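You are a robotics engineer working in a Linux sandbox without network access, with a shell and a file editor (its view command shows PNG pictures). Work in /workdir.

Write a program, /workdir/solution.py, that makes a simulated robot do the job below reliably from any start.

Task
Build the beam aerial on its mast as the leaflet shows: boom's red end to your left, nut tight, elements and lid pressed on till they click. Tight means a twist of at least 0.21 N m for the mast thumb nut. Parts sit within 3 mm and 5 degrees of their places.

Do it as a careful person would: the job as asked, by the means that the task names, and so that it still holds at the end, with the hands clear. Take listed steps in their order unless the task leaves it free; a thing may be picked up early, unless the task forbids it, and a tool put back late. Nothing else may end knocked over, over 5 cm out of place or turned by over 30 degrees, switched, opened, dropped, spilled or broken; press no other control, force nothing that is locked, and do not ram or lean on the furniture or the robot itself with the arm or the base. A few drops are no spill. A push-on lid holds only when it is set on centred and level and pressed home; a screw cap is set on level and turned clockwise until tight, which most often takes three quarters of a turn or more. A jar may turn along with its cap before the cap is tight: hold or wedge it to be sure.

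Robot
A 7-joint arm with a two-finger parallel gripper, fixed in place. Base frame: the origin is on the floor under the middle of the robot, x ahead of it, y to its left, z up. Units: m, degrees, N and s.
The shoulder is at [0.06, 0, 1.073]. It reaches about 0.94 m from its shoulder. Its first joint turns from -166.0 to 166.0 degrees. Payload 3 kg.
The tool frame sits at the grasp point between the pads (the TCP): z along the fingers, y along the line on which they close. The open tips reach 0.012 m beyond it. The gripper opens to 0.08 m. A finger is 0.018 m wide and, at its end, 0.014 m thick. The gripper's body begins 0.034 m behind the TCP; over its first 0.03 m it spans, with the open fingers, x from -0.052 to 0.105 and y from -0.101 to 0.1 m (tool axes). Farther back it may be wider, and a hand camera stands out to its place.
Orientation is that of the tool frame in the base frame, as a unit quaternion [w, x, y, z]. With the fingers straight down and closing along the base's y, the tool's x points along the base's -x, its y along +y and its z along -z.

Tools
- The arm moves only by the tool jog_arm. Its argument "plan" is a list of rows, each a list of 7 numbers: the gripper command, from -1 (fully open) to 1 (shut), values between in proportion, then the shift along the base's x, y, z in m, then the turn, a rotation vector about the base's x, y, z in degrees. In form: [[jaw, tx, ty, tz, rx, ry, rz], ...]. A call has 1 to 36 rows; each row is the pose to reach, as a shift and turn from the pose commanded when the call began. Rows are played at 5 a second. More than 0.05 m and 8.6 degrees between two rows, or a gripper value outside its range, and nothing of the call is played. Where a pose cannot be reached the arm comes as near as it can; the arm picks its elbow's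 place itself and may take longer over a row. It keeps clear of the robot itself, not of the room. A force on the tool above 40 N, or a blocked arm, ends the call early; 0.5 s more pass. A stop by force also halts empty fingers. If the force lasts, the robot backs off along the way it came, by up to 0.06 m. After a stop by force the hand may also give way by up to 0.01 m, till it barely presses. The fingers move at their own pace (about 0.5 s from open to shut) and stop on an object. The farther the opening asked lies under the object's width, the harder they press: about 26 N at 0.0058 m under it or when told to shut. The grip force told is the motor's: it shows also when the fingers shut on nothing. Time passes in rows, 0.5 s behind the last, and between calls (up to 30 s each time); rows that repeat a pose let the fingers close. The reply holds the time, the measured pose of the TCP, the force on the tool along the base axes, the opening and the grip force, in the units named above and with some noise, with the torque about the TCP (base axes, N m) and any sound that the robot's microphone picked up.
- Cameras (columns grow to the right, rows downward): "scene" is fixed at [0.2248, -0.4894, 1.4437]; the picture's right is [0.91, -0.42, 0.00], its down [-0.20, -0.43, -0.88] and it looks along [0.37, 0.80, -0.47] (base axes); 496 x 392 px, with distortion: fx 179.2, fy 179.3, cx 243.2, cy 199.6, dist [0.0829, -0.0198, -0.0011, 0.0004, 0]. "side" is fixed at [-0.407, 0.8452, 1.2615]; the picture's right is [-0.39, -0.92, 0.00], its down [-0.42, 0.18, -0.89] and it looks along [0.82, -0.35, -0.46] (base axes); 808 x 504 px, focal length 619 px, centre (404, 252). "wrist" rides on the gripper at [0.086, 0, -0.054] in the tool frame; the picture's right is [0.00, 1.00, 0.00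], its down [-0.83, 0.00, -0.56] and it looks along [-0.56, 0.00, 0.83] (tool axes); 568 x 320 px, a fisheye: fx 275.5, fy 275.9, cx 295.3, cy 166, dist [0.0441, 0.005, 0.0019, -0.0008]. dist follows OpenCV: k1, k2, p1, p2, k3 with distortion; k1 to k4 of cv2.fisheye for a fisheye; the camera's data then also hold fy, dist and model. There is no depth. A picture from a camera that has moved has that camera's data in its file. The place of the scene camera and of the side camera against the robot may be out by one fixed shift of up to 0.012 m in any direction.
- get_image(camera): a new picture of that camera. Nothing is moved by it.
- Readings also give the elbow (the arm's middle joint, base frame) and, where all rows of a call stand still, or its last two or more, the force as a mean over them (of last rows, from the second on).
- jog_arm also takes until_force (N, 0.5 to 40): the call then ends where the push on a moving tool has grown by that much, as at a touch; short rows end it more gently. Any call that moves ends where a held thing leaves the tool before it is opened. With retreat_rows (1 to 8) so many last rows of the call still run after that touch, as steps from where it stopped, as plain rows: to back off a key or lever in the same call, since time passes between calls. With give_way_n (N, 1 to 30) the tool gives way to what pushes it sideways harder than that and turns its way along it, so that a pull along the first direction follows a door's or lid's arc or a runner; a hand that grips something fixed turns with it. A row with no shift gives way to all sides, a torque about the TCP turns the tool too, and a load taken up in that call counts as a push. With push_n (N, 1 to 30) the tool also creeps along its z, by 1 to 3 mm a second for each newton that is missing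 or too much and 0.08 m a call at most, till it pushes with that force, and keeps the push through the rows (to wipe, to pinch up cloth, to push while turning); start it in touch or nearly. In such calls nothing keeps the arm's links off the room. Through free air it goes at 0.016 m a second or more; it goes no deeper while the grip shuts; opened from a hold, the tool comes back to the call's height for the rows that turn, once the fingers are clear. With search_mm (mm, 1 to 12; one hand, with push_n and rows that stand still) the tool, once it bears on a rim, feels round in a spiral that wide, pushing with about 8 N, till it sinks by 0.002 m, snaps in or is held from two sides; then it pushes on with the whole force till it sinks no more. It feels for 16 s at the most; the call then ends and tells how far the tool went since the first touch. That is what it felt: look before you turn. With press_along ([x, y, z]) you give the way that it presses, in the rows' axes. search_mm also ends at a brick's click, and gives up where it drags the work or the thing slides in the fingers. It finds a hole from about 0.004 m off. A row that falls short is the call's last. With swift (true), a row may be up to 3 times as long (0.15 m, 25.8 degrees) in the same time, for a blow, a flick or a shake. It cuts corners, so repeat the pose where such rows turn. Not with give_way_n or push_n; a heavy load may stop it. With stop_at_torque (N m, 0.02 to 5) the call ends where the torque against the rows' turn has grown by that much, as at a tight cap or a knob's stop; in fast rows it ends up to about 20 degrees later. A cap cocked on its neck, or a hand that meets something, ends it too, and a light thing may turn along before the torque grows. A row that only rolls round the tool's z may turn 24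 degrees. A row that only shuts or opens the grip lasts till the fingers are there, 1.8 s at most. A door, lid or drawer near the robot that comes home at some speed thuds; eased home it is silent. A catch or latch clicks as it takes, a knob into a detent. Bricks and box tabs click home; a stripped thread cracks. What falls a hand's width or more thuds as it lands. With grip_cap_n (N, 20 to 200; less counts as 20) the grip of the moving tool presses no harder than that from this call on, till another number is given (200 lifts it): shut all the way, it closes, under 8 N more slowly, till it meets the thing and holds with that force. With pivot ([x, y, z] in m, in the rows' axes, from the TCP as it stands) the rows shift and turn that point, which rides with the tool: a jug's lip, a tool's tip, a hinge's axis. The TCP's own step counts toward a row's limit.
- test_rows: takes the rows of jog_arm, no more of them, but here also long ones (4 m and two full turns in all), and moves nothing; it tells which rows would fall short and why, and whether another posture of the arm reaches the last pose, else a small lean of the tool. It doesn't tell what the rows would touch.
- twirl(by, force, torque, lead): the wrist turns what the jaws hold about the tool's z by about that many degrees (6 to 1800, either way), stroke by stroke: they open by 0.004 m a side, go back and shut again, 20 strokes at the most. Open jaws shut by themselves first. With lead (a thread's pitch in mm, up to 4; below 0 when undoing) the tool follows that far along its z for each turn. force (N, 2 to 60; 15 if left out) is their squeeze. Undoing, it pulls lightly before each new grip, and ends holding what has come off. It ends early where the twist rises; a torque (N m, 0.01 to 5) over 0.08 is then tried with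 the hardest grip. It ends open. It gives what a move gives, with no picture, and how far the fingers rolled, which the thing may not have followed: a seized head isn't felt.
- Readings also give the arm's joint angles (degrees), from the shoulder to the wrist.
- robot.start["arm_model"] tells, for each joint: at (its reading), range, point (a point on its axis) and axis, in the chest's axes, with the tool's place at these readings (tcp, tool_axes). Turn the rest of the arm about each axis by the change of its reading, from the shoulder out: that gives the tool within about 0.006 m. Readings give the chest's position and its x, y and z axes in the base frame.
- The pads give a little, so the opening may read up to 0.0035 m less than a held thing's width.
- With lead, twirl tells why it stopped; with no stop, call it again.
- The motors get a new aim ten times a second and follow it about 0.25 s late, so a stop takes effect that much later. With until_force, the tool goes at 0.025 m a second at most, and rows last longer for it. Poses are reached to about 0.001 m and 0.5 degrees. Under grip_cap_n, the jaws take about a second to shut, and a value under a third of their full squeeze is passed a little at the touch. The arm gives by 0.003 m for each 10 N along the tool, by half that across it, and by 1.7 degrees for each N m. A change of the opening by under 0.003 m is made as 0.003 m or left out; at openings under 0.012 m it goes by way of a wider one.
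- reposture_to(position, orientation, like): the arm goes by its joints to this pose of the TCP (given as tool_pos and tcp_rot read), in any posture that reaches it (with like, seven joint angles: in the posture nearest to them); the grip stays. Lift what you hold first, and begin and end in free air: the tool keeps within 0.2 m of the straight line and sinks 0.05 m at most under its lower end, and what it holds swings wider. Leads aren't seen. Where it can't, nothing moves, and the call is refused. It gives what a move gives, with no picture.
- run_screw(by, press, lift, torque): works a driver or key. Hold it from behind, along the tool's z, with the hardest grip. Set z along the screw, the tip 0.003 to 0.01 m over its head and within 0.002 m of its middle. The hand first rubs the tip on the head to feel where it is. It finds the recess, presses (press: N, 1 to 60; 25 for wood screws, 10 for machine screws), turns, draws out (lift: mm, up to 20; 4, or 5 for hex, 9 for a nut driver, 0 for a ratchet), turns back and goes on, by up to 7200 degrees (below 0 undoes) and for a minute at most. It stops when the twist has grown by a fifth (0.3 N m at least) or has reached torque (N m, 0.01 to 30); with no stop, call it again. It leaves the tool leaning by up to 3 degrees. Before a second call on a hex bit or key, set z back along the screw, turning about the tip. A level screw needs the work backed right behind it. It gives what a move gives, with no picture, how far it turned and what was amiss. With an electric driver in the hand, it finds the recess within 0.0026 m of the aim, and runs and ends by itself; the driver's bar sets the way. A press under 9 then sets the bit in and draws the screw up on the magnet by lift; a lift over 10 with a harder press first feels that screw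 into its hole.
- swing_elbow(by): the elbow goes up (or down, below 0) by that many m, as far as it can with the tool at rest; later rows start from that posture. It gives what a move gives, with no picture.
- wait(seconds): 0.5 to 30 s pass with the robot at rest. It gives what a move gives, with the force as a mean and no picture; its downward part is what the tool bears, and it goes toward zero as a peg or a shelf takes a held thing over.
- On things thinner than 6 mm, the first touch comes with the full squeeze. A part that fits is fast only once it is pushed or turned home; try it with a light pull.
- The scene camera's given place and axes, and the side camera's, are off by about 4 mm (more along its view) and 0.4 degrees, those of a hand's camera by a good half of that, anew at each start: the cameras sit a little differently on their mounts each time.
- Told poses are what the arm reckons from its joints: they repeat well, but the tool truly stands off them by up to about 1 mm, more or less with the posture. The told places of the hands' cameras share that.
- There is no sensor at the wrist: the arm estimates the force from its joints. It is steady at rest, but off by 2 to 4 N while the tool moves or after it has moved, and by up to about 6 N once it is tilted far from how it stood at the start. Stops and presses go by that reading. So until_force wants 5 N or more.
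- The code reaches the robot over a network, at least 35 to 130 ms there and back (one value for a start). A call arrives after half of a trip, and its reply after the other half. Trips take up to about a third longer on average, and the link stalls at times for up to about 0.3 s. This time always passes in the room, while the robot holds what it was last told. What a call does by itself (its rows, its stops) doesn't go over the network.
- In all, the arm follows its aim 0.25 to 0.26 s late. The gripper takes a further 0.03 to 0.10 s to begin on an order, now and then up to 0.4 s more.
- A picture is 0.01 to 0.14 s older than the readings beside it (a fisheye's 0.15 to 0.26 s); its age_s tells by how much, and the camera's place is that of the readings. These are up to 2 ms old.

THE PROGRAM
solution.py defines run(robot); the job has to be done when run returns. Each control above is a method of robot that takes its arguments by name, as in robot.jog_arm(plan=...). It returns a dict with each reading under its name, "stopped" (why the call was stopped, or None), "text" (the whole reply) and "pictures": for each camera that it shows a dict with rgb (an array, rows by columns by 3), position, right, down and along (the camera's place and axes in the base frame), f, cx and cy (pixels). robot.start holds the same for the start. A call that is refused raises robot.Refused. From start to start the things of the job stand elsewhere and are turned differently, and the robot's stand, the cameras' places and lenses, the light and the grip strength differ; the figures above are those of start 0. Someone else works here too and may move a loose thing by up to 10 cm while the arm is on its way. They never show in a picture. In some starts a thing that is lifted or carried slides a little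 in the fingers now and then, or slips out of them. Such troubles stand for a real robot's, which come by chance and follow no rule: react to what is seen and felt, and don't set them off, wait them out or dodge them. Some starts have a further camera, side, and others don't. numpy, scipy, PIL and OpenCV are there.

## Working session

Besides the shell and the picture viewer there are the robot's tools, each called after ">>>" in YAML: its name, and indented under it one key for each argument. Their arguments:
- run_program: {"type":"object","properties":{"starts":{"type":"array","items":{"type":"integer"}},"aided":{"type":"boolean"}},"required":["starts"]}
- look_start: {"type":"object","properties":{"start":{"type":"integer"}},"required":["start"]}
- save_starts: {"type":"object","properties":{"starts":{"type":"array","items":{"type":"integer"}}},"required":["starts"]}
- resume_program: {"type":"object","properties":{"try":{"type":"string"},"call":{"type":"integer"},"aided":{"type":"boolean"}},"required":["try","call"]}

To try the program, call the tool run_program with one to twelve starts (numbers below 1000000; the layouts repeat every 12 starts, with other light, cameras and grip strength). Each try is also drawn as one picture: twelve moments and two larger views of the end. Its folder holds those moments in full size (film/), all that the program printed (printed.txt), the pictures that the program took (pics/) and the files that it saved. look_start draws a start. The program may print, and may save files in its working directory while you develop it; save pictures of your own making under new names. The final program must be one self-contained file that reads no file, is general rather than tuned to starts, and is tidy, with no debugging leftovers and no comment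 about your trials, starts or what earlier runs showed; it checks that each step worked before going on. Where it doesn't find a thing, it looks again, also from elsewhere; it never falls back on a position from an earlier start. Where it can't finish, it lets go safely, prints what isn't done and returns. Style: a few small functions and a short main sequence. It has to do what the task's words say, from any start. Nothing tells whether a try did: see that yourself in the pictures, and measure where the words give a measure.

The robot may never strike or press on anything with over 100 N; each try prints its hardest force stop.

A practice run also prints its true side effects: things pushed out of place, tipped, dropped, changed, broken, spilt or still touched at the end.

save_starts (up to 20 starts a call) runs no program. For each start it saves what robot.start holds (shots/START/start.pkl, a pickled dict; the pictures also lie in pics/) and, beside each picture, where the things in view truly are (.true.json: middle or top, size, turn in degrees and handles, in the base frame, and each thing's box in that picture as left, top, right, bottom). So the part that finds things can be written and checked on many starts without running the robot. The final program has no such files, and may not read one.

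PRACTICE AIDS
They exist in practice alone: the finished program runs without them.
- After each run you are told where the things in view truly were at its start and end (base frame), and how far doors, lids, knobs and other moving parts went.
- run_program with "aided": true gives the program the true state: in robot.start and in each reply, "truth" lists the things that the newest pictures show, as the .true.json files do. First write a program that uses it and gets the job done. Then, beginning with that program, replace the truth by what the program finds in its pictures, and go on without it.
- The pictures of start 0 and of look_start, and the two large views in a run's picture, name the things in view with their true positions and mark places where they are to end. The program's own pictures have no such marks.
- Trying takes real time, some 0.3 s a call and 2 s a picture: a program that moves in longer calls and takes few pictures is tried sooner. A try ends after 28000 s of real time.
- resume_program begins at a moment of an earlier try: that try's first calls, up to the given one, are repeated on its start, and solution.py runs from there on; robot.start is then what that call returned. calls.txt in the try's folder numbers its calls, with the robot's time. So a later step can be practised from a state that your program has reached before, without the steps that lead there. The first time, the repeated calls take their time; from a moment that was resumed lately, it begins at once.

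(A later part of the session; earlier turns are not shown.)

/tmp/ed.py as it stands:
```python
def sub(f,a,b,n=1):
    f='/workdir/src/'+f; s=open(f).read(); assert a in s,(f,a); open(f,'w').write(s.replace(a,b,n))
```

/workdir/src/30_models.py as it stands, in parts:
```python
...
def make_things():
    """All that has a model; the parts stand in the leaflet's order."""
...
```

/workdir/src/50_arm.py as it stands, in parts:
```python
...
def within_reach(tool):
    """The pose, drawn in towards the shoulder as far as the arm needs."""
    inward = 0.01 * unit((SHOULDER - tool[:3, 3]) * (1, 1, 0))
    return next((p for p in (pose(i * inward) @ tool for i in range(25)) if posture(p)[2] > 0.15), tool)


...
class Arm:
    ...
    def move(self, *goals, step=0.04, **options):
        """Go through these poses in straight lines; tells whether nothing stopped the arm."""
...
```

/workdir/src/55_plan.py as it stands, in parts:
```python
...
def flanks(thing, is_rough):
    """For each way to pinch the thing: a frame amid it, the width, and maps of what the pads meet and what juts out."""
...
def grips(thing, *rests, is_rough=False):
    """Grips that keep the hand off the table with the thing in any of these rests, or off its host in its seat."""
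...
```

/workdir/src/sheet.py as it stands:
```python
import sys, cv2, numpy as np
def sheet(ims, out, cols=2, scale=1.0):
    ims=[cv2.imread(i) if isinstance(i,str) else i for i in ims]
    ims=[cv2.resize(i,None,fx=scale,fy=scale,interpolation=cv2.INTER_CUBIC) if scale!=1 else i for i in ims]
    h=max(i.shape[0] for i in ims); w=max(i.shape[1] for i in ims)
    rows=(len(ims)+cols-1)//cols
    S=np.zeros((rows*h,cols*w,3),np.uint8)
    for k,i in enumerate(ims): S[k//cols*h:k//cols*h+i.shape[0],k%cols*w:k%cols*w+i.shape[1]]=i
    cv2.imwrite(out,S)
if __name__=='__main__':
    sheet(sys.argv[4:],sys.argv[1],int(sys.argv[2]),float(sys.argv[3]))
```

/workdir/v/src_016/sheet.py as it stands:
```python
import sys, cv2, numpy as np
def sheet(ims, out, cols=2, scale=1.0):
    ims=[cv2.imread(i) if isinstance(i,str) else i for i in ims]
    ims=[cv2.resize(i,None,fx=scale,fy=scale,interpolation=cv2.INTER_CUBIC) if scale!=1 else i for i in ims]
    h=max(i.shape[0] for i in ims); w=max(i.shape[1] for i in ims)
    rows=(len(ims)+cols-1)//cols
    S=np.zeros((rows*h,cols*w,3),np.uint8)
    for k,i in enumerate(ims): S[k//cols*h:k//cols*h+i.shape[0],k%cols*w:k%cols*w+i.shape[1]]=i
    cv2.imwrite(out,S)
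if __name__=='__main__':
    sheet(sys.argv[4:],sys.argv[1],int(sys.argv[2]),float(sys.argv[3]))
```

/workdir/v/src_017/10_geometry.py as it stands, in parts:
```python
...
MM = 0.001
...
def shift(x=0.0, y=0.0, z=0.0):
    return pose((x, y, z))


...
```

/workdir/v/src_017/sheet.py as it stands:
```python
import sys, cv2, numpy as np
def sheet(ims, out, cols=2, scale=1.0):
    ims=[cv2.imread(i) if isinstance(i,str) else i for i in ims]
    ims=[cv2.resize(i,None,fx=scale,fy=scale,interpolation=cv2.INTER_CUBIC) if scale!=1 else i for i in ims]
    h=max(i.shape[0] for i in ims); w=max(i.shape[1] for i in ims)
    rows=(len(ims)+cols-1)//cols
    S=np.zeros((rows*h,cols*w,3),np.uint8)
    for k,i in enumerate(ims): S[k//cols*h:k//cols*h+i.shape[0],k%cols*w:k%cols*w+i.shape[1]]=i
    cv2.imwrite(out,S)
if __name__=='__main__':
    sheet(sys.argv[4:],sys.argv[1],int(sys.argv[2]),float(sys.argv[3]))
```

```bash
cd /workdir && cat src/55_plan.py src/57_moves.py
```

```text
# ---------------------------------------------------------------- grips and room for the hand

PALM_MARGIN = 3 * MM
STANDOFF = 45 * MM
NUT_FALL = 7 * MM  # The nut is too flat to be turned over without letting it go from this height.
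SEAT = -1


@dataclass
class Grip:
    """The tool's pose in the thing's frame, the width between the pads, and the area (mm²) that each pad bears on.

    Aim and span are pose and width before the jaws shut. They differ from the former in a rough grip,
    which may come at the thing askew, and serves only to fetch it out of a tight place.
    """
    tool: np.ndarray
    width: float
    area: float
    aim: np.ndarray
    span: float
    is_rough: bool


def lowest(tool, opening):
    """The height of the hand's lowest point; the palm counts with its margin."""
    return min(apply(tool, fingers(opening).skin)[:, 2].min(), apply(tool, PALM.skin)[:, 2].min() - PALM_MARGIN)


def handles(thing, is_rough):
    """Where the thing is pinched, as middles and half sizes: by its body, and in a rough grip also by its far ends."""
    shape = thing.shape
    body = np.r_[shape.half[0, :2], (shape.half[0, 2] + shape.centres[0, 2]) / 2]
    if thing.name == 'boom':
        return [((s * x * MM, 0, body[2]), body) for s in SIDES for x in ((30, 90) if is_rough else (30,))]
    rods = [solid for solid in shape.solids if solid.paint == 'brass' and is_rough][:1]
    return [((0, 0, body[2]), body)] + [
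        ((0, s * (rod.half[2] - 12 * MM), rod.frame[2, 3]), (abs(rod.frame[0, 3]) + rod.half[0], 1, rod.half[0]))
        for rod in rods for s in SIDES]


@functools.cache
def flanks(thing, is_rough):
    """For each way to pinch the thing: a frame amid it, the width, and maps of what the pads meet and what juts out."""
    plane = grid(*[np.arange(-29.5, 30) * MM] * 2, 0).reshape(-1, 3)[:, (0, 2, 1)]
    ways = [turn('z', a) for a in range(0, 360, 90 if thing.symmetry else 30)] + [turn('x', a) for a in (-90, 90)]
    found = []
    for way, (middle, size) in itertools.product(ways, handles(thing, is_rough)):
        frame = pose(middle) @ way @ DOWN
        half = np.linalg.norm(frame[:3, 1] * size)
        inner, outer = (np.array([thing.shape.distance(apply(frame, plane + (0, s * (half + out), 0))) for s in SIDES])
                        for out in (-0.5 * MM, 2.5 * MM))
        if half < 30 * MM:
            found.append((frame, 2 * half, plane[inner.max(0) < 0], plane[outer.min(0) < 0.7 * MM]))
    return found


@functools.cache
def grips(thing, *rests, is_rough=False):
    """Grips that keep the hand off the table with the thing in any of these rests, or off its host in its seat."""
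    floors = [shift(z=-thing.sink) if rest == SEAT else thing.rests[rest] for rest in rests]
    if thing.name == 'nut' and rests[0] > rests[-1] >= 0:
        floors[-1] = shift(z=NUT_FALL) @ floors[-1]
    is_twirled = thing.name == 'nut' and SEAT in rests
    sides = np.arange(-14, 15, 2)[:, None] * MM * (not is_twirled)
    angles = range(0, 1 if is_twirled else 360, 10 if is_rough else 5)
    found = []
    for (frame, width, face, jut), angle in itertools.product(flanks(thing, is_rough), angles):
        tools = [floor @ frame @ turn('y', angle) for floor in floors]
        if any(abs(tool[2, 1]) > 0.1 or tool[2, 2] > -0.4 for tool in tools):
            continue
        face, jut = (apply(turn('y', -angle), points) for points in (face, jut))
        depths = np.where(abs(jut[:, 0] - sides) < 9.5 * MM, jut[:, 2] - 12.7 * MM, 0).min(1, keepdims=True, initial=0)
        for tool in tools:
            depths = np.minimum(depths, (lowest(tool, width) + sides * tool[2, 0] - 2 * MM) / -tool[2, 2])
        areas = ((abs(face[:, 0] - sides) < 9 * MM) & (abs(face[:, 2] - depths - 2 * MM) < 10 * MM)).sum(1)
        enough = np.flatnonzero(areas >= np.clip(len(face) / 4, 20, 50))
        best = enough[np.argsort(areas[enough] * (abs(sides[enough, 0]) / (60 * MM) - 1))[:1]]
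        choices = itertools.product({*best, *enough[:1], *enough[-1:]}, range(-45, 46, 15)) if is_rough else zip(best, [0])
        for i, skew in choices:
            tool = frame @ turn('y', angle) @ shift(sides[i, 0], 0, depths[i, 0])
            aim = tool @ twist(np.r_[0, 0, 0, np.radians(skew) * tools[0][2, :3]])
            skin = apply(inverse(aim), thing.shape.skin)
            span = 2 * abs(skin[(abs(skin[:, 0]) < 12 * MM) & (skin[:, 2] < 14 * MM), 1]).max(initial=0) if skew else width
            if span < 60 * MM and PALM.nearest(skin) > PALM_MARGIN:
                found.append(Grip(tool, width, areas[i] * np.cos(np.radians(skew)) ** 2, aim, max(span, width), is_rough))
    return found


class Scene:
    """What stands about, as points."""

    def __init__(self, items, clutter):
        self.points = np.vstack([clutter, *(apply(frame, shape.skin) for shape, frame in items)])

    def room(self, tool, opening, load=None):
        """How far hand, wrist and load (a shape and its pose in the tool) stay from everything."""
        wrist, local = posture(tool)[0], apply(inverse(tool), self.points)
        room = min(fingers(opening).nearest(local), PALM.nearest(local) - PALM_MARGIN, wrist[2] - TABLE - 0.08,
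                   np.sqrt(((self.points - wrist) ** 2).sum(1).min(initial=1)) - 0.09)
        return min(room, load[0].nearest(apply(inverse(load[1]), local))) if load else room

    def way_out(self, tool, opening, ways, load=None):
        """The first of the ways (lists of shifts) along which the hand gets away and then up; None if there is none."""
        least = min(self.room(tool, opening, load) - 0.5 * MM, 2 * MM)
        for way in ways:
            corners = [np.zeros(3), *way, way[-1] + 0.08 * UP]
            shifts = (s for a, b in zip(corners, corners[1:]) for s in np.linspace(a, b, 2 + int(np.linalg.norm(b - a) / 0.015))[1:])
            if all(posture(p)[2] > 0 and self.room(p, opening, load) >= least for p in (pose(s) @ tool for s in shifts)):
                return way

    def route(self, stations, opening, load):
        """Poses from station to station through free air, as low as is safe."""
        def eased(tool, height):
            low = min(lowest(tool, opening), apply(tool @ load[1], load[0].skin)[:, 2].min() if load else np.inf)
            return within_reach(shift(z=max(0, TABLE + height - low)) @ tool)

        def room(height):
            return min(self.room(tool, opening, load) for tool in paths[height][1:-1] or stations)

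        line = stations[:1] + [tool for leg in zip(stations, stations[1:]) for tool in between(*leg, 0.03, 6.9)]
        paths = {height: [eased(tool, height) for tool in line] for height in (0.05, 0.08, 0.11, 0.14, 0.18, 0.24)}
        path = paths[next((height for height in paths if room(height) > 10 * MM), None) or max(paths, key=room)]
        trace('route', len(path), (path[len(path) // 2][2, 3] - TABLE), min(posture(p)[2] for p in path), min(self.room(tool, opening, load) for tool in path[1:-1] or path))
        return [path[0], *path, path[-1], stations[-1]]


@dataclass
class Stance:
    """The hand at a thing: how wide it opens there, and its ways out, empty and loaded."""
    opening: float
    cost: float
    empty: list
    loaded: list


def stance(scene, thing, frame, grip, least, lifts):
    """The stance at the thing in that pose, with the least room asked for; None if there is none."""
    tool, span = (frame @ grip.aim, grip.span) if lifts else (frame @ grip.tool, grip.width)
    slack = posture(tool)[2]
    if slack < (0.02 if grip.is_rough and lifts else 0.1) or scene.room(tool, span + 3.6 * MM) < least:
        return None
    room, opening = max((min(play, scene.room(tool, span + 2 * play)), span + 2 * play)
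                        for play in (1.8 * MM, 3 * MM, 5 * MM, 7 * MM))
    back, inward = -STANDOFF * tool[:3, 2], 0.07 * unit((SHOULDER - tool[:3, 3]) * (1, 1, 0))
    ways = [[STANDOFF * UP], [back], [2 * back]]
    ways += [[0.01 * UP, 0.01 * UP + far * apply(turn('z', yaw), inward)] for far in (1, 2) for yaw in (0, -45, 45, -90, 90)]
    empty = room >= least and scene.way_out(tool, opening, ways[1:3])
    loaded = empty and (scene.way_out(tool, grip.width, ways, (thing.shape, inverse(grip.tool))) if lifts
                        else scene.way_out(tool, grip.width, ways[:1]))
    if loaded:
        repeats = sum(np.less(gap(tool, tried), (15 * MM, 22)).all() for tried in thing.tries) if lifts else 0
        cost = 3 * max(0, 0.6 - slack) + 3 * max(0, 1 - room / (5 * MM)) + 2 * max(0, repeats - 1)
        return Stance(opening, cost, empty, loaded)


def awkwardness(grip, *frames):
    """What speaks against a grip before anything around it is looked at: a lean, a wrist far round, little hold."""
    tools = [frame @ grip.tool for frame in frames]
    return 150 / grip.area + sum(np.arccos(-tool[2, 2].clip(-1, 1)) * 1.5 + abs(posture(tool)[1]) / 400 for tool in tools)


# ---------------------------------------------------------------- choosing the next move

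OPEN_STRIP = -0.2, -0.11
LEAST_ROOM = 3 * MM, 0.5 * MM


@dataclass
class Move:
    """Take the thing with that grip and bring it to the goal, which is its seat or a place on the table."""
    thing: Thing
    grip: Grip
    goal: np.ndarray
    mounts: bool
    pick: Stance
    place: Stance


class Planner:
    def __init__(self, things, bench, clutter):
        self.things, self.bench, self.clutter = things, bench, clutter
        self.todo = [thing for thing in things.values() if thing.is_loose]

    def scene(self, without=None, seated=(), loose=True):
        """All but one thing; some may be taken as seated already, and the loose ones may be left out."""
        return Scene([(t.shape, t.seat if t in seated else t.pose) for t in self.things.values()
                      if t is not without and (t in seated or t.pose is not None and (loose or not t.is_loose))], self.clutter)

    @staticmethod
    def picker(scene, thing, frame, least):
        """A function that gives the stance for picking the thing up with a grip, and remembers it."""
        known = {}

        def pick(grip):
            if id(grip) not in known:
                known[id(grip)] = stance(scene, thing, frame, grip, least, True)
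            return known[id(grip)]
        return pick

    @staticmethod
    def transfer(scene, thing, start, pick, choices, goals, least):
        """The best move of the thing to one of the goals; None if there is none."""
        best, best_cost = None, np.inf
        options = ((awkwardness(grip, start, goal), grip, goal) for grip in choices for goal in goals)
        for cost, grip, goal in sorted(options, key=lambda option: option[0]):
            place = cost < best_cost and pick(grip) and cost + pick(grip).cost < best_cost \
                and stance(scene, thing, goal, grip, least, False)
            if place and cost + pick(grip).cost + place.cost < best_cost:
                best, best_cost = Move(thing, grip, goal, False, pick(grip), place), cost + pick(grip).cost + place.cost
        return best

    def mounting(self, scene, thing, start, least):
        seats = [thing.seat @ turn('z', yaw) for yaw in range(0, 360, thing.symmetry or 60)]
        choices = [grip for grip in grips(thing, 0, SEAT) if grip.area > 150 or thing.name == 'nut']
        move = self.transfer(scene, thing, start, self.picker(scene, thing, start, least), choices, seats, 0.3 * MM)
        if move:
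            move.mounts = True
        return move

    def spots(self, scene, thing, rest):
        """Poses on the table for the thing in that rest, the roomiest and handiest first."""
        tree, found = cKDTree(scene.points[:, :2]), []
        places = grid(np.arange(-0.3, 0.34, 0.015), np.arange(-0.27, 0, 0.015), 0).reshape(-1, 3)
        merit = -6 * np.linalg.norm(places[:, :2] - places[:, :2].clip((-0.2, OPEN_STRIP[0]), (0.24, OPEN_STRIP[1])), axis=1)
        places = apply(self.bench, places)
        far = np.linalg.norm((places - SHOULDER)[:, :2], axis=1)
        merit -= np.linalg.norm(places - thing.pose[:3, 3], axis=1) + 8 * np.maximum(abs(far - 0.55) - 0.12, 0)
        for yaw in range(0, 360, 30):
            lying = pose(axes=self.bench[:3, :3]) @ turn('z', yaw) @ thing.rests[rest]
            footprint = places[:, None] + scattered(apply(lying, thing.shape.skin) * (1, 1, 0), 16)
            room = tree.query(footprint[..., :2], distance_upper_bound=0.04)[0].min(1).clip(0, 0.04)
            scores = np.where((room > 8 * MM) & (apply(inverse(self.bench), footprint)[..., 1].min(1) > BENCH_FRONT),
                              merit + room / 0.04, -np.inf)
            while scores.max() > -np.inf:
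                i = scores.argmax()
                found.append((scores[i], pose(places[i]) @ lying))
                scores[np.linalg.norm(places - places[i], axis=1) < 0.04] = -np.inf
        return [frame for _, frame in sorted(found, key=lambda spot: -spot[0])]

    def regrip(self, thing, least, is_rough=False):
        """A move to a place on the table that suits the thing better: rolled towards upright if it can be."""
        def righter(rest):
            return 1 if rest == 2 else 0

        now, then = self.scene(thing), self.scene(thing, self.todo[:self.todo.index(thing)])
        both = Scene([], np.vstack([now.points, then.points]))
        pick = self.picker(now, thing, thing.pose, least)
        for rest in dict.fromkeys((thing.rest if is_rough else righter(thing.rest), thing.rest)):
            choices = [grip for grip in grips(thing, thing.rest, rest, is_rough=is_rough) if pick(grip)]
            for goal in self.spots(both, thing, rest)[:150] if choices else ():
                move = self.transfer(now, thing, thing.pose, pick, choices, [goal], 3 * MM)
                if move and (any(map(self.picker(then, thing, goal, 4 * MM), grips(thing, rest, righter(rest)))) if rest
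                             else self.mounting(then, thing, goal, 4 * MM)):
                    return move

    def is_handy(self, scene, thing):
        """Whether the thing can be picked up with ease."""
        pick = self.picker(scene, thing, thing.pose, 4 * MM)
        return any(pick(grip) and pick(grip).cost < 0.8 for grip in grips(thing, thing.rest)
                   if grip.area > 70 and (thing.pose @ grip.tool)[2, 2] < -0.85)

    def fetch(self, things):
        """A move that brings one of the things into the open, with a rough grip if no other will do."""
        for is_rough, thing, least in itertools.product((False, True), things, LEAST_ROOM):
            if move := self.regrip(thing, least, is_rough):
                return move

    def advance(self, thing):
        """A move that mounts the thing, or else makes it ready for that."""
        may_move = thing.times_moved < 10
        for least in LEAST_ROOM:
            if move := (thing.rest == 0 and self.mounting(self.scene(thing), thing, thing.pose, least)
                        or may_move and self.regrip(thing, least)):
                return move
        return may_move and self.fetch([thing])

    def next_move(self):
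        """Clear away a later part that the next one would shut in, else go on with the next, else make room for that."""
        thing, *later = self.todo
        if thing.pose is None:
            raise Trouble(f'the {thing.name} part was not found')
        later = [other for other in later if other.pose is not None and other.times_moved < 4]
        after = self.scene(seated=[thing], loose=False)
        shut_in = [other for other in later if not self.is_handy(after, other)]
        near = [other for other in later if gap(other.pose, thing.pose)[0] < 0.13 and other.times_moved < 2]
        near.sort(key=lambda other: gap(other.pose, thing.pose)[0])
        if move := self.fetch(shut_in) or self.advance(thing) or self.fetch(near):
            return move
        raise Trouble(f'the hand cannot get at the {thing.name} part')
```

```bash
cd /workdir && cat src/60_look.py src/70_job.py src/dev_tail.py src/strip.py resume.sh
```

```text
# ---------------------------------------------------------------- looking at the bench

# Where the hand camera aims on the bench (x, y), from how far, and the tool's yaw and tilt.
SURVEY = ((0, -0.13, 0.38, 0, 20), (-0.19, -0.1, 0.29, 25, 10), (-0.15, 0.05, 0.31, 0, 0), (0.15, 0.05, 0.31, 0, 0),
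          (0.21, -0.1, 0.29, -25, 10), (0, -0.1, 0.27, -75, 10), (0, -0.03, 0.22, 0, 5), (0, -0.1, 0.27, 75, 10))
GAUDY = 'black', 'red', 'orange', 'yellow', 'green', 'blue', 'purple'
PLAIN = 'nut', 'lid'
IN_HAND = np.array([1 * MM, 1 * MM, 0.5 * MM, 0.01, 0.01, 0.04])
MOUNTED = FLAT * (0.1, 0.1, 1, 1, 1, 0.02)


class Workplace:
    """The arm, and all that is known about the bench.

    While a thing is held, load is its pose in the tool, and lift the poses by which it was taken up.
    Retreat is the shift that takes the hand away from there.
    """

    def __init__(self, robot):
        self.arm, self.things = Arm(robot), make_things()
        self.bench, self.clutter = None, np.empty((0, 3))
        self.mount, self.cast = np.eye(4), np.zeros(3)
        self.held, self.load, self.lift, self.retreat = None, None, [], 0.02 * UP
        self.is_fresh = False

    @property
    def planner(self):
        return Planner(self.things, self.bench, self.clutter)

    def items(self):
        """Shapes and poses of all that is found."""
        if self.held:
            self.held.pose = self.arm.tool @ self.load
        return [(thing.shape, thing.pose) for thing in self.things.values() if thing.pose is not None]

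    def travel(self, goal):
        """Go to that pose. A part is carried along the open strip of the mat, away from aerial and edge."""
        stations, opening, load = [self.arm.tool, goal], self.arm.opening, None
        if self.held:
            opening, load = self.arm.reply['width'], (self.held.shape, self.load)
            depths = [apply(inverse(self.bench), tool[:3, 3])[1] for tool in stations]
            stations[1:1] = [pose((np.clip(y, *OPEN_STRIP) - y) * self.bench[:3, 1]) @ tool for y, tool in zip(depths, stations)]
        if not self.arm.move(*self.planner.scene(self.held).route(stations, opening, load)):
            raise Trouble(f'the arm was stopped on its way: {self.arm.stopped}')

    def picture(self):
        self.arm.settle()
        picture = self.arm.robot.get_image(camera='wrist')['pictures']['wrist']
        return View(picture, self.mount, self.cast, [(fingers(self.arm.reply['width']), self.arm.tool)])

    def find_bench(self):
        """From the start's pictures and, as long as the mats are not clear in them, from further ones."""
        views = [View(picture) for picture in self.arm.robot.start['pictures'].values()]
        for yaw in (0, 50, -50, None):
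            self.bench, clearness = locate_bench(views)
            if clearness > 0.25:
                return
            if yaw is not None:
                self.travel(turn('z', yaw) @ shift(0.42, 0, TABLE + 0.4) @ attitude(0, 10))
                views.append(self.picture())
        raise Trouble('the bench was not found')

    def overview(self, aside):
        """Pictures of the whole bench from several sides; aside shifts all the viewpoints."""
        self.arm.opening, views = 0.08, []
        scene = self.planner.scene()
        for x, y, distance, yaw, tilt in SURVEY:
            axes = (attitude(heading(self.bench[:3, 1]) + yaw, tilt) @ CAMERA)[:3, :3]
            tool = pose(apply(self.bench, (x, y, 0) + aside), axes) @ shift(z=-distance) @ inverse(CAMERA)
            raised = [within_reach(shift(z=0.02 * i) @ tool) for i in range(8)]
            self.travel(next((tool for tool in raised if scene.room(tool, 0.08) > 15 * MM), raised[-1]))
            views.append(self.picture())
        mat = apply(self.bench, grid(np.linspace(-0.2, 0.2, 20), np.linspace(-0.25, 0, 20), 0))
        tones = np.vstack([sample(v.tones, v.project(mat))[sample(v.open, v.project(mat)) > 0.9] for v in views])
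        cast = np.median(tones, 0) - PAINTS['tan mat'][:3]
        self.cast = self.cast + cast
        for view in views:
            view.tones -= np.float32(cast)
        return views

    def search(self, views, things, least):
        """Find these things anew, the smallest and plainest last. What does not show with the least merit loses its pose."""
        for thing in things:
            thing.pose = None
        for is_plain in (False, True):
            field = ColourField(views, self.bench @ shift(0, -0.05), 0.45, 0.29, self.items())
            for thing in (thing for thing in things if (thing.name in PLAIN) == is_plain):
                merit, frame = find(thing, field, self.items())
                if merit > least and thing.name == 'mast':
                    frame = fit(thing.shape, pose(frame[:3, 3], self.bench[:3, :3]), views, self.items())
                thing.pose = frame if merit > least else None
                trace('find', thing.name, merit, frame)
        return [thing for thing in things if thing.pose is not None]

    def survey(self):
        """Find all that is not yet in the aerial, and what else stands about. The first time, also gauge the camera."""
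        if self.bench is None:
            self.find_bench()
        mast, views = self.things['mast'], []
        for aside, least in (((0, 0, 0), 0.43), ((0.07, -0.07, 0), 0.4), ((-0.07, 0.07, 0), 0.3)):
            views += self.overview(np.array(aside))
            is_first = mast.pose is None
            if is_first:
                found = self.search(views, [self.things[name] for name in GAUDY], 0.24)
                for _ in range(3):
                    self.mount = calibrate(found, views)
            found = self.search(views, [t for t in self.things.values() if t.is_loose or t.pose is None], least)
            if is_first:
                self.mount = calibrate([thing for thing in found if thing.name != 'leaflet'], views)
            if all(thing.pose is not None for thing in self.things.values()):
                break
        if mast.pose is None:
            raise Trouble('the mast was not found')
        self.clutter, self.is_fresh = survey_heights(views, self.bench, self.items()), True

    def sighting(self, thing, view):
        """The pose near the known one that the view bears out best: its support, how many points show, and the pose."""
        items, axes, freedom = self.items(), np.eye(3), FLAT if thing.is_loose else MOUNTED
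        if thing is self.held:
            axes, freedom = self.arm.tool[:3, (2, 0, 1)], IN_HAND

        def trial(start):
            frame = fit(thing.shape, start, [view], items, freedom, axes, reach=4)
            return *edge_support(thing.shape, frame, [view], items), frame

        known = trial(thing.pose)
        others = map(trial, scan(thing.shape, thing.pose, view, items, axes) if thing.is_loose else ())
        return max((o for o in others if o[0] > max(0.48, known[0] + 0.11) and o[1] > 35), key=lambda o: o[0], default=known)

    def refit(self, thing, view):
        """Correct the thing's pose by the view, and tell whether it is there. What it bears follows it.

        Where something hides it from the camera, only a fresh survey vouches for it.
        """
        share, count, frame = self.sighting(thing, view)
        trace('refit', thing.name, share, count, inverse(thing.pose) @ frame)
        if count < 15:
            return self.is_fresh
        if share < (0.22 if thing is self.held else 0.33):
            return False
        thing.pose = frame
        if thing is self.held:
            self.load = inverse(self.arm.tool) @ frame
        for other in self.things.values():
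            if other.host is thing and not other.is_loose:
                other.pose = frame @ other.offset
        return True

    def refit_load(self, view):
        """Take note of where the held thing is now: it may have slid in the fingers."""
        if not self.refit(self.held, view):
            raise Trouble(f'the {self.held.name} part has shifted in the fingers')

    def check_neighbours(self, thing, spot, view):
        """Make sure that the loose things around the spot still are where they were."""
        for other in self.planner.todo:
            if other is not thing and other.pose is not None and gap(other.pose, spot)[0] < 0.2:
                share, count, _ = self.sighting(other, view)
                if count > 50 and share < 0.4:
                    trace('neighbour', other.name, share, count)
                if count > 50 and share < 0.2 and not self.is_fresh:
                    raise Trouble(f'the {other.name} part has been moved')


# ---------------------------------------------------------------- taking and setting down

TOUCH = 7


def take(place, move):
    """Go to the thing, look at it once more, grip it and lift it."""
    arm, thing, grip = place.arm, move.thing, move.grip
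    planned, arm.opening, place.retreat = thing.pose, move.pick.opening, move.pick.empty[-1]
    thing.tries.append(planned @ grip.aim)
    place.travel(pose(place.retreat) @ planned @ grip.aim)
    view = place.picture()
    if not place.refit(thing, view) or gap(planned, thing.pose)[0] > 6 * MM:
        raise Trouble(f'the {thing.name} part is not where it was')
    place.check_neighbours(thing, thing.pose, view)
    tool = thing.pose @ grip.aim
    arm.move(*[tool @ shift(z=-25 * MM)] * 2, step=0.015)
    if not any(arm.move(tool, step=0.005, until_force=TOUCH + 2) or gap(arm.tool, tool)[0] < 2 * MM for _ in range(2)):
        raise Trouble(f'the hand met something on its way to the {thing.name} part')
    arm.set_jaws(0.0)
    trace('grip', thing.name, arm.reply['width'] - grip.width, arm.reply['finger_force'], inverse(tool) @ arm.tool)
    if not grip.width - 3.5 * MM < arm.reply['width'] < grip.span + 1.5 * MM:
        arm.opening = move.pick.opening
        raise Trouble(f'the fingers missed the {thing.name} part')
    x, _, z = apply(inverse(arm.tool), tool[:3, 3])
    has_turned = arm.reply['width'] < grip.width + 1.5 * MM
    thing.pose = arm.tool @ shift(x, 0, z) @ inverse(grip.tool if has_turned else grip.aim)
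    place.refit(thing, place.picture())
    place.held, place.load = thing, inverse(arm.tool) @ thing.pose
    place.lift = [pose(way) @ arm.tool for way in (np.zeros(3), *move.pick.loaded)]
    if not arm.move(*place.lift[1:], step=0.012):
        place.held = None
        raise Trouble(f'the {thing.name} part was caught on something')


def let_go(place, opening, way):
    place.items()
    place.held = None
    place.arm.set_jaws(opening)
    place.arm.move(pose(way) @ place.arm.tool, step=0.015)


def put(place, goal):
    """Lower the held thing onto the table, or as near to it as the hand can go."""
    tool = goal @ inverse(place.load)
    tool = shift(z=max(0, TABLE + 1 * MM - lowest(tool, place.arm.reply['width']))) @ tool
    place.arm.move(*[shift(z=25 * MM) @ tool] * 2, step=0.012)
    place.arm.move(shift(z=-1 * MM) @ tool, step=0.004, until_force=TOUCH)
    trace('down', place.held.name, place.arm.stopped is not None, pose(place.arm.tool[:3, 3] - tool[:3, 3]))


def set_down(place, move):
    goal = move.goal @ move.grip.tool @ place.load if move.grip.is_rough else move.goal
    move.thing.times_moved += 1
    place.travel(shift(z=STANDOFF) @ goal @ inverse(place.load))
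    view = place.picture()
    place.check_neighbours(move.thing, move.goal, view)
    if not move.grip.is_rough:
        place.refit_load(view)
    put(place, goal)
    let_go(place, max(move.place.opening, place.arm.reply['width'] + 6 * MM), move.place.empty[-1])
    move.thing.pose = goal
    if not place.refit(move.thing, place.picture()):
        raise Trouble(f'the {move.thing.name} part did not stay as it was set down')


def get_clear(place):
    """After a trouble: lay what is still held back where it came from, and take the hand away."""
    arm = place.arm
    if place.held and arm.reply['width'] > 1 * MM:
        with contextlib.suppress(Trouble, arm.robot.Refused):
            arm.move(shift(z=STANDOFF) @ arm.tool, step=0.005, until_force=15)
            place.travel(place.lift[-1])
            arm.move(*place.lift[-2::-1], step=0.005, until_force=TOUCH)
    with contextlib.suppress(Trouble, arm.robot.Refused):
        let_go(place, max(arm.opening, arm.reply['width'] + 4 * MM), place.retreat)
    place.retreat = 0.02 * UP


# ---------------------------------------------------------------- mounting

def fit_on(place, move, hover, force, is_home):
    """Line the held part up over its seat by sight, lower it, and feel it in; three tries.

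    is_home tells from the part's height over its seat whether it went in.
    """
    arm, thing = place.arm, move.thing
    about = inverse(thing.seat) @ move.goal
    place.travel(shift(z=STANDOFF) @ move.goal @ inverse(place.load))
    for _ in range(3):
        for _ in range(2):
            view = place.picture()
            place.refit_load(view)
            place.refit(thing.host, view)
            arm.move(*[shift(z=hover) @ thing.seat @ about @ inverse(place.load)] * 2, step=0.01)
        seat = thing.seat @ about
        arm.move(seat @ inverse(place.load), step=0.002, until_force=TOUCH)
        trace('touch', thing.name, (arm.tool @ place.load - seat)[2, 3])
        for is_last in (False, True):
            arm.jog(*[STILL] * 5, push_n=force, search_mm=4, press_along=[0, 0, -1])
            along, _, height = apply(inverse(seat), (arm.tool @ place.load)[:3, 3])
            trace('search', thing.name, height, along, np.array(arm.reply.get('the tool went since the first touch', 0)) * 1e3, arm.reply.get('heard'), (arm.stopped or '')[17:50])
            if is_home(height):
                return seat
            if not is_last:
                arm.move(pose(-along * seat[:3, 0]) @ arm.tool, step=0.001, until_force=12)
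        if not arm.move(shift(z=hover + 2 * MM - height) @ arm.tool, step=0.003, until_force=15):
            break
    raise Trouble(f'the {thing.name} part did not go onto its seat')


def mount_boom(place, move):
    return fit_on(place, move, 30 * MM, 10, lambda height: height < 3 * MM)


def mount_nut(place, move):
    """Set the nut on the stud's thread, run it down, and pull it tight."""
    arm = place.arm
    seat = fit_on(place, move, 15 * MM, 10, lambda height: height < 9 * MM)
    grip_point, place.held = (seat @ inverse(place.load))[:3, 3], None

    def twirl(by, torque):
        arm.note(arm.robot.twirl(by=by, force=20, torque=torque, lead=1.0))
        arm.opening = max(arm.reply['width'], move.place.opening)
        trace('twirl', torque, arm.reply['fingers rolled'], arm.stopped, pose(arm.tool[:3, 3] - grip_point))
        if 'nothing' in (arm.stopped or ''):
            raise Trouble('the nut fell off the stud')
        return 'torque' in (arm.stopped or '')

    for _ in range(12):
        is_down = twirl(540, 0.12)
        arm.move(shift(z=grip_point[2] + 4 * MM - arm.tool[2, 3]) @ arm.tool, step=0.003)
        if is_down and any(twirl(60, torque) for torque in (0.3, 0.26, 0.22)):
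            return seat
    raise Trouble('the nut did not come tight')


def press_on(place, move):
    clicks = place.arm.clicks
    return fit_on(place, move, 14 * MM, 25, lambda _: place.arm.clicks > clicks)


def carry_out(place, move):
    take(place, move)
    if not move.mounts:
        return set_down(place, move)
    seat = {'boom': mount_boom, 'nut': mount_nut}.get(move.thing.name, press_on)(place, move)
    move.thing.is_loose = False
    let_go(place, max(move.place.opening, place.arm.opening), move.place.empty[-1])
    move.thing.pose = seat


# ---------------------------------------------------------------- the job

def build(place):
    """Mount part after part. After a trouble, get clear and look again; eight troubles with one part end the job."""
    troubles, must_look = collections.Counter(), not restore(place)
    while todo := place.planner.todo:
        try:
            if must_look:
                place.survey()
            checkpoint(place)
            move = place.planner.next_move()
            trace('move', move)
            carry_out(place, move)
            place.is_fresh = must_look = False
        except (Trouble, place.arm.robot.Refused) as trouble:
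            print(f'{trouble}; looking again')
            trace('TROUBLE', trouble)
            get_clear(place)
            troubles[todo[0]] += 1
            must_look = True
            if troubles[todo[0]] == 8:
                return


def run(robot):
    place = Workplace(robot)
    build(place)
    place.arm.move(within_reach(shift(z=0.08) @ place.arm.tool))
    left = [thing.name for thing in place.planner.todo]
    print('Not mounted: ' + ', '.join(left) if left else 'The aerial is built.')


# ---- development only: record all calls
import pickle as _pickle, traceback as _tb, os as _os, time as _time
np.set_printoptions(suppress=True, precision=1, linewidth=200)
class _Rec:
    def __init__(s, robot):
        s._r = robot; s.start = robot.start; s.Refused = robot.Refused; s._f = open('log.pkl', 'wb'); s._n = 0; s.t = 0
        _pickle.dump(('start', {}, robot.start), s._f)
    def __getattr__(s, name):
        def call(**k):
            r = getattr(s._r, name)(**k); s._n += 1; s.t = r.get('t', s.t)
            _pickle.dump((name, k, r), s._f); s._f.flush(); return r
        return call
def _show(a):
    if isinstance(a, np.ndarray) and a.shape == (4, 4):
        return f'{a[:3, 3] * 1e3}{Rotation.from_matrix(a[:3, :3]).as_rotvec(degrees=True)}'
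    if isinstance(a, Move):
        lean = lambda T: round(np.degrees(np.arcsin((T @ a.grip.tool)[2, 0])))
        return f"{a.thing.name} {'MOUNT' if a.mounts else 'rest'} {a.thing.rest} lean {lean(a.thing.pose)} {lean(a.goal)} w{a.grip.width * 1e3:.0f} a{a.grip.area} open {a.pick.opening * 1e3:.0f} {a.place.opening * 1e3:.0f} cost {a.pick.cost:.1f} {a.place.cost:.1f}"
    if isinstance(a, float): return f'{a * 1e3:.1f}mm' if abs(a) < .06 else f'{a:.2f}'
    return str(a)
def trace(*a):
    with open('trace.txt', 'a') as f: print(_rec._n, round(_rec.t), *map(_show, a), file=f)
def checkpoint(p):
    _pickle.dump((_rec._n, p.bench, p.clutter, p.mount, p.cast, {n: (t.pose, t.is_loose) for n, t in p.things.items()}), open(f'state{_rec._n}.pkl', 'wb'))
def restore(p):
    if '_STATE' not in globals(): return False
    import base64
    _, p.bench, p.clutter, p.mount, p.cast, T = _pickle.loads(base64.b64decode(_STATE))
    for n, (a, b) in T.items(): p.things[n].pose, p.things[n].is_loose = a, b
    p.arm.opening = p.arm.reply['width']
    return True
_run = run
def run(robot):
    global _rec
    _rec = _Rec(robot)
    try: _run(_rec)
    except Exception: print(_tb.format_exc()[-700:])
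# strips the development calls from the concatenated pieces (stdin -> stdout)
import re, sys
s = sys.stdin.read()
s = re.sub(r"^ *if [^\n]*:\n *trace\([^\n]*\)\n(?= *(if|elif|return|raise))", lambda m: '' if 'share < 0.4' in m.group(0) else m.group(0), s, flags=re.M)
s = re.sub(r"^ *(trace|checkpoint)\([^\n]*\)\n", '', s, flags=re.M)
s = s.replace('not restore(place)', 'True')
assert ' trace(' not in s and 'checkpoint' not in s and 'restore' not in s
sys.stdout.write(s)
#!/bin/bash
# resume.sh RUN CALL [extra files]: builds solution.py with the state that RUN had at that call
cd /workdir; r=$1; c=$2; shift; shift
echo "_STATE = '$(base64 -w0 runs/$r/state$c.pkl)'" > /tmp/state.py; ./build.sh /tmp/state.py "$@"
```

```bash
cd /workdir && cat src/lab.py | head -60; cat /tmp/cov.py; cat /tmp/ed.py
```

```text
# offline helpers: exec the production pieces, load logs
import glob, pickle, sys, time
sys.path.insert(0,'/workdir/src')
for _f in sorted(glob.glob('/workdir/src/[0-9][0-9]_*.py')): exec(compile(open(_f).read(),_f,'exec'))
from sheet import sheet
np.set_printoptions(suppress=True,precision=3,linewidth=200)
def load(run):
    out=[]
    with open(f'/workdir/runs/{run}/log.pkl','rb') as f:
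        while True:
            try: out.append(pickle.load(f))
            except Exception: return out
def views_of(log,cam='wrist'):
    V=[]; last=None
    for n,k,r in log:
        if 'tool_pos' in r: last=r
        if n=='get_image' and k['camera']==cam:
            tool=pose(last['tool_pos'],Rotation.from_quat(np.roll(last['tcp_rot'],-1)).as_matrix()); v=View(r['pictures'][cam],blockers=[(fingers(last['width']),tool)] if cam=='wrist' else ()); v.tool=tool; v.width=last['width']; v.truth=r.get('truth'); V.append(v)
    return V
def truth_of(log):
    d={}
    for n,k,r in log:
        T=r.get('truth') or []
        for t in (T['things'] if isinstance(T,dict) else T): d[t['name']]=t
    return d
def bgr(v,g=.75): return (255*(v.rgb[...,::-1]/255.)**g).astype(np.uint8)
NAMES={'aerial boom':'boom','mast thumb nut':'nut','dipole lid':'lid','beam aerial leaflet':'leaflet'}
def truth_poses(T,things):
    P={}
    for k,t in T.items():
        n=NAMES.get(k,k.split()[0] if 'element' in k else None)
        if not n: continue
        th=things[n]; r=th.rests[1] if t['tilt']==90 and len(th.rests)>1 else th.rests[0]
        F=turn('z',t['yaw'])@r; c=np.array(t['centre']); m=apply(F,th.shape.middle)
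        P[n]=shift(c[0]-m[0],c[1]-m[1],TABLE)@F
    return P
def draw(v,items,centre=None,w=284,h=160,sc=2):
    c=np.array([284,160]) if centre is None else v.project(np.array(centre))
    x0=int(np.clip(c[0]-w,0,v.rgb.shape[1]-2*w)); y0=int(np.clip(c[1]-h,0,v.rgb.shape[0]-2*h))
    im=cv2.resize(bgr(v)[y0:y0+2*h,x0:x0+2*w],None,fx=sc,fy=sc,interpolation=cv2.INTER_CUBIC)
    for sh,T in items:
        at=seen_outline(v,sh,T,items)[0]
        for q in (v.project(apply(T,at))-(x0,y0)+.5)*sc-.5: cv2.circle(im,(int(round(q[0])),int(round(q[1]))),1 if sc>2 else 0,(255,0,255),-1)
    return im
def trace(*a): pass
def checkpoint(p): pass
def view_at(L,i,M=np.eye(4)):
    r=L[i-1][2]; tool=pose(r['tool_pos'],Rotation.from_quat(np.roll(r['tcp_rot'],-1)).as_matrix())
    v=View(L[i][2]['pictures']['wrist'],M,0,[(fingers(r['width']),tool)]); v.tool=tool; return v
def state(run,n): return pickle.load(open(f'/workdir/runs/{run}/state{n}.pkl','rb'))
def planner_at(run,n):
    _,bench,clutter,mount,cast,T=state(run,n); things=make_things()
    for k,(a,b) in T.items(): things[k].pose,things[k].is_loose=a,b
    return Planner(things,bench,clutter)
def states(run): return sorted(int(f.split('state')[-1][:-4]) for f in glob.glob(f'/workdir/runs/{run}/state*.pkl'))
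exec(open('/workdir/src/lab.py').read())
# coverage: a part lying at random near the finished aerial
rng=np.random.default_rng(0)
i=int(sys.argv[1])
bench,M,cast,P,H=pickle.load(open(f'/workdir/v/world{i}.pkl','rb')); things=make_things()
for n,T in P.items(): things[n].pose=T
if things['mast'].pose[:3,0]@bench[:3,0]<0: things['mast'].pose=things['mast'].pose@turn('z',180)
for name,rest in [(a.split(':')[0],int(a.split(':')[1])) for a in sys.argv[2:]]:
    th=things[name]; pl=Planner(things,bench,H); k=pl.todo.index(th)
    sc=pl.scene(th,pl.todo[:k],loose=False)
    t0=time.time(); G=grips(th,rest); R=grips(th,rest,is_rough=True); print(name,rest,len(G),len(R),round(time.time()-t0,1))
    for y in (0.06,0.03,0,-0.02,-.04,-.06,-.08,-.10,-.12):
        row=''
        for x in np.arange(-.24,.25,.02):
            T=bench@shift(x,y)@turn('z',rng.uniform(0,360))@th.rests[rest]
            if th.shape.nearest(apply(inverse(T),sc.points))<1*MM: row+=' '; continue
            ok=lambda gs:any(stance(sc,th,T,g,.5*MM,True) for g in gs)
            row+='#' if ok(G) else 'r' if ok(R) else '.'
        print('%5.2f'%y,row)
    print(round(time.time()-t0))
def sub(f,a,b,n=1):
    f='/workdir/src/'+f; s=open(f).read(); assert a in s,(f,a); open(f,'w').write(s.replace(a,b,n))
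```

```bash
cd /workdir && export OMP_NUM_THREADS=1 OPENBLAS_NUM_THREADS=1 && cat > /tmp/nf.py <<'E'
exec(open('/workdir/src/lab.py').read())
for fall in (7,9,11,13):
    NUT_FALL=fall*MM; grips.cache_clear()
    th=make_things()['nut']
    out=[]
    for rests in ((2,1),(1,0),(2,2),(1,1),(2,0)):
        G=grips(th,*rests); out.append((rests,len(G),max([g.area for g in G],default=0)))
    print(fall,out)
th=make_things()['lid']
for rests in ((2,1),(1,0),(3,0),(2,3),(2,2)):
    G=grips(th,*rests); print(rests,len(G),max([g.area for g in G],default=0))
th=make_things()['nut']
for f in flanks(th,False): print(f[1],len(f[2]),len(f[3]))
E
python3 /tmp/nf.py
```

```text
7 [((2, 1), 0, 0), ((1, 0), 3, np.float64(53.0)), ((2, 2), 204, np.float64(64.0)), ((1, 1), 76, np.float64(192.0)), ((2, 0), 0, 0)]
9 [((2, 1), 1, np.float64(28.0)), ((1, 0), 4, np.float64(67.0)), ((2, 2), 204, np.float64(64.0)), ((1, 1), 76, np.float64(192.0)), ((2, 0), 0, 0)]
11 [((2, 1), 2, np.float64(37.0)), ((1, 0), 5, np.float64(70.0)), ((2, 2), 204, np.float64(64.0)), ((1, 1), 76, np.float64(192.0)), ((2, 0), 0, 0)]
13 [((2, 1), 3, np.float64(42.0)), ((1, 0), 5, np.float64(77.0)), ((2, 2), 204, np.float64(64.0)), ((1, 1), 76, np.float64(192.0)), ((2, 0), 0, 0)]
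(2, 1) 3 100.0
(1, 0) 3 100.0
(3, 0) 3 122.0
(2, 3) 3 122.0
(2, 2) 68 180.0
0.0272 80 0
0.0272 80 0
0.0272 80 0
0.0272 80 0
0.0272 80 0
0.0272 80 0
0.0272 80 0
0.0272 80 0
0.0272 80 0
0.0272 80 0
0.0272 80 0
0.0272 80 0
0.0137 192 0
0.0137 192 0
```

```bash
cd /workdir && export OMP_NUM_THREADS=1 OPENBLAS_NUM_THREADS=1 && python3 - <<'E'
exec(open('/tmp/ed.py').read())
sub('55_plan.py','NUT_FALL = 7 * MM','NUT_FALL = 11 * MM')
sub('70_job.py','''    place.arm.move(within_reach(shift(z=0.08) @ place.arm.tool))
''','''    with contextlib.suppress(Trouble, robot.Refused):
        place.arm.move(within_reach(shift(z=0.08) @ place.arm.tool))
''')
E
./build.sh && (time bash /tmp/par.sh /tmp/p.py) 2>&1 | tail -20
```

```text
1439 solution.py
0 31 17 room 10 green0>0(20,20) blue0>0(30,30,c1.2) lid0>0(40,40,c1.3) BOOM(0,0) NUT(0,0) WHITE(20,20) BLACK(-15,-15) red1>1(0,0) red1>0(-30,60) RED(-10,-10) orange1>0(55,-35) ORANGE(-5,-5) YELLOW(0,0) GREEN(0,0) BLUE(0,0) PURPLE(0,0) LID(-10,-10)
1 32 18 room 9 nut0>0(0,0) lid0>0(30,30) BOOM(0,0) NUT(0,0) orange1>1(0,0) WHITE(-10,-10) BLACK(-5,-5) red1>1(0,0) red1>0(55,-35,c0.9) RED(0,0) orange1>0(-30,60,c1.0) ORANGE(0,0) YELLOW(-5,-5) GREEN(0,0) blue1>0(-35,55) BLUE(0,0) PURPLE(0,0) LID(0,0)
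2 39 20 room 10 green1>1(20,20) BOOM(0,0) NUT(0,0) WHITE(-10,-10) BLACK(0,0) yellow0>0(20,20) red1>1(0,0) red1>0(-35,55) RED(0,0) orange1>1(0,0) orange1>0(55,-35) ORANGE(0,0) YELLOW(0,0) green1>0(55,-35) GREEN(0,0) blue1>1(0,0) blue1>0(-35,55) BLUE(0,0) PURPLE(0,0) LID(-10,-10)
3 45 22 room 10 nut0>0(-5,-5) lid0>0(-10,-10) BOOM(0,0) NUT(0,0) white1>1(0,0) white1>0(-30,60,c1.4) WHITE(-5,-5) BLACK(0,0) green0>0(20,20,c0.8) red1>1(0,0) red1>0(-30,60,c1.4) RED(0,0) orange1>1(0,0) orange1>0(55,-35) ORANGE(0,0) yellow1>1(0,0,c1.0) yellow1>0(-30,60,c0.8) YELLOW(0,0) GREEN(0,0) BLUE(0,0) PURPLE(0,0) LID(0,0)
4 32 17 room 10 white1>0(-30,60,c0.6) lid0>0(-25,-25,c1.1) BOOM(0,0) NUT(0,0,c1.3) WHITE(-5,-5) BLACK(-25,-25,c0.6) red1>1(25,25) red1>0(-35,55) RED(0,0) orange1>1(10,10) orange1>0(55,-35) ORANGE(0,0) YELLOW(0,0) GREEN(0,0) BLUE(0,0) PURPLE(0,0) LID(10,10)
5 34 18 room 12 white1>1(25,25,c1.4) orange1>0(-30,60) yellow0>0(15,15,c1.0) lid0>0(0,0,c1.6) BOOM(0,0) NUT(0,0) white1>0(-35,55) WHITE(-10,-10,c1.3) BLACK(-5,-5,c0.9) red1>1(0,0) red1>0(-35,55,c0.7) RED(0,0) ORANGE(0,0) YELLOW(0,0) GREEN(0,0) BLUE(0,0) PURPLE(0,0) LID(0,0)
6 34 22 room 8 nut0>0(0,0) BOOM(0,0) NUT(0,0) WHITE(0,0) BLACK(0,0) red1>1(0,0) red1>0(-30,60) RED(0,0) yellow0>0(-20,-20,c0.8) orange1>1(0,0) orange1>0(55,-35) ORANGE(0,0) YELLOW(-5,-5) GREEN(0,0) BLUE(0,0) purple1>1(5,5) purple1>0(55,-35,c1.3) PURPLE(-5,-5) lid2>2(-5,-5) lid2>1(50,-40) lid1>0(60,-30) LID(0,0)
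7 26 20 room 11 nut0>0(-25,-25,c0.9) blue0>0(-15,-15) BOOM(0,0) NUT(0,0) lid0>0(0,0,c0.9) WHITE(-15,-15) BLACK(0,0) red1>1(0,0) red1>0(55,-35) RED(-10,-10) orange1>1(-5,-5) orange1>0(-35,55) ORANGE(0,0) yellow1>1(-5,-5) yellow1>0(-35,55) YELLOW(0,0) GREEN(0,0) BLUE(-10,-10) PURPLE(-15,-15,C2.5) LID(0,0)
8 42 23 room 12 lid0>0(40,40,c1.2) BOOM(0,0) nut0>0(15,15) NUT(0,0) white1>1(10,10) white1>0(-35,55) WHITE(-5,-5) BLACK(0,0) red1>1(0,0) red1>0(55,-35,c1.1) RED(0,0) purple1>1(-5,-5) orange1>1(-5,-5) orange1>0(55,-35) ORANGE(0,0) YELLOW(0,0) GREEN(0,0) blue1>1(-5,-5) blue1>0(55,-35,c1.0) BLUE(0,0) purple1>0(55,-35) PURPLE(0,0) LID(0,0)
9 38 20 room 10 black0>0(-10,-10) blue0>0(0,0) lid0>0(30,30,c1.5) BOOM(0,0) NUT(0,0) WHITE(-15,-15) BLACK(-10,-10) red1>1(0,0) red1>0(-35,55) RED(-5,-5) orange1>1(0,0) orange1>0(55,-35) ORANGE(0,0) YELLOW(0,0) GREEN(0,0) BLUE(-5,-5) purple1>1(0,0) purple1>0(-30,60,c1.0) PURPLE(0,0) LID(-10,-10)
10 38 20 room 8 white1>1(0,0) yellow1>1(10,10) lid0>0(-20,-20) BOOM(0,0) NUT(0,0) orange1>1(0,0) white1>0(-35,55) WHITE(-10,-10) BLACK(-5,-5) red1>1(10,10) red1>0(-35,55) RED(0,0) orange1>0(55,-35) ORANGE(0,0) yellow1>0(-30,60) YELLOW(0,0) GREEN(0,0) BLUE(0,0) PURPLE(0,0) LID(0,0)
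11 33 17 room 12 BOOM(0,0) NUT(0,0) lid0>0(20,20,c1.8) WHITE(0,0) purple0>0(20,20,c1.3) BLACK(-15,-15) RED(0,0) orange1>1(0,0) orange1>0(55,-35) ORANGE(0,0) YELLOW(0,0) green1>0(50,-40) GREEN(0,0) blue1>0(-35,55) BLUE(0,0) PURPLE(0,0) LID(-5,-5)

real	3m34.145s
user	7m2.262s
sys	0m1.364s
```

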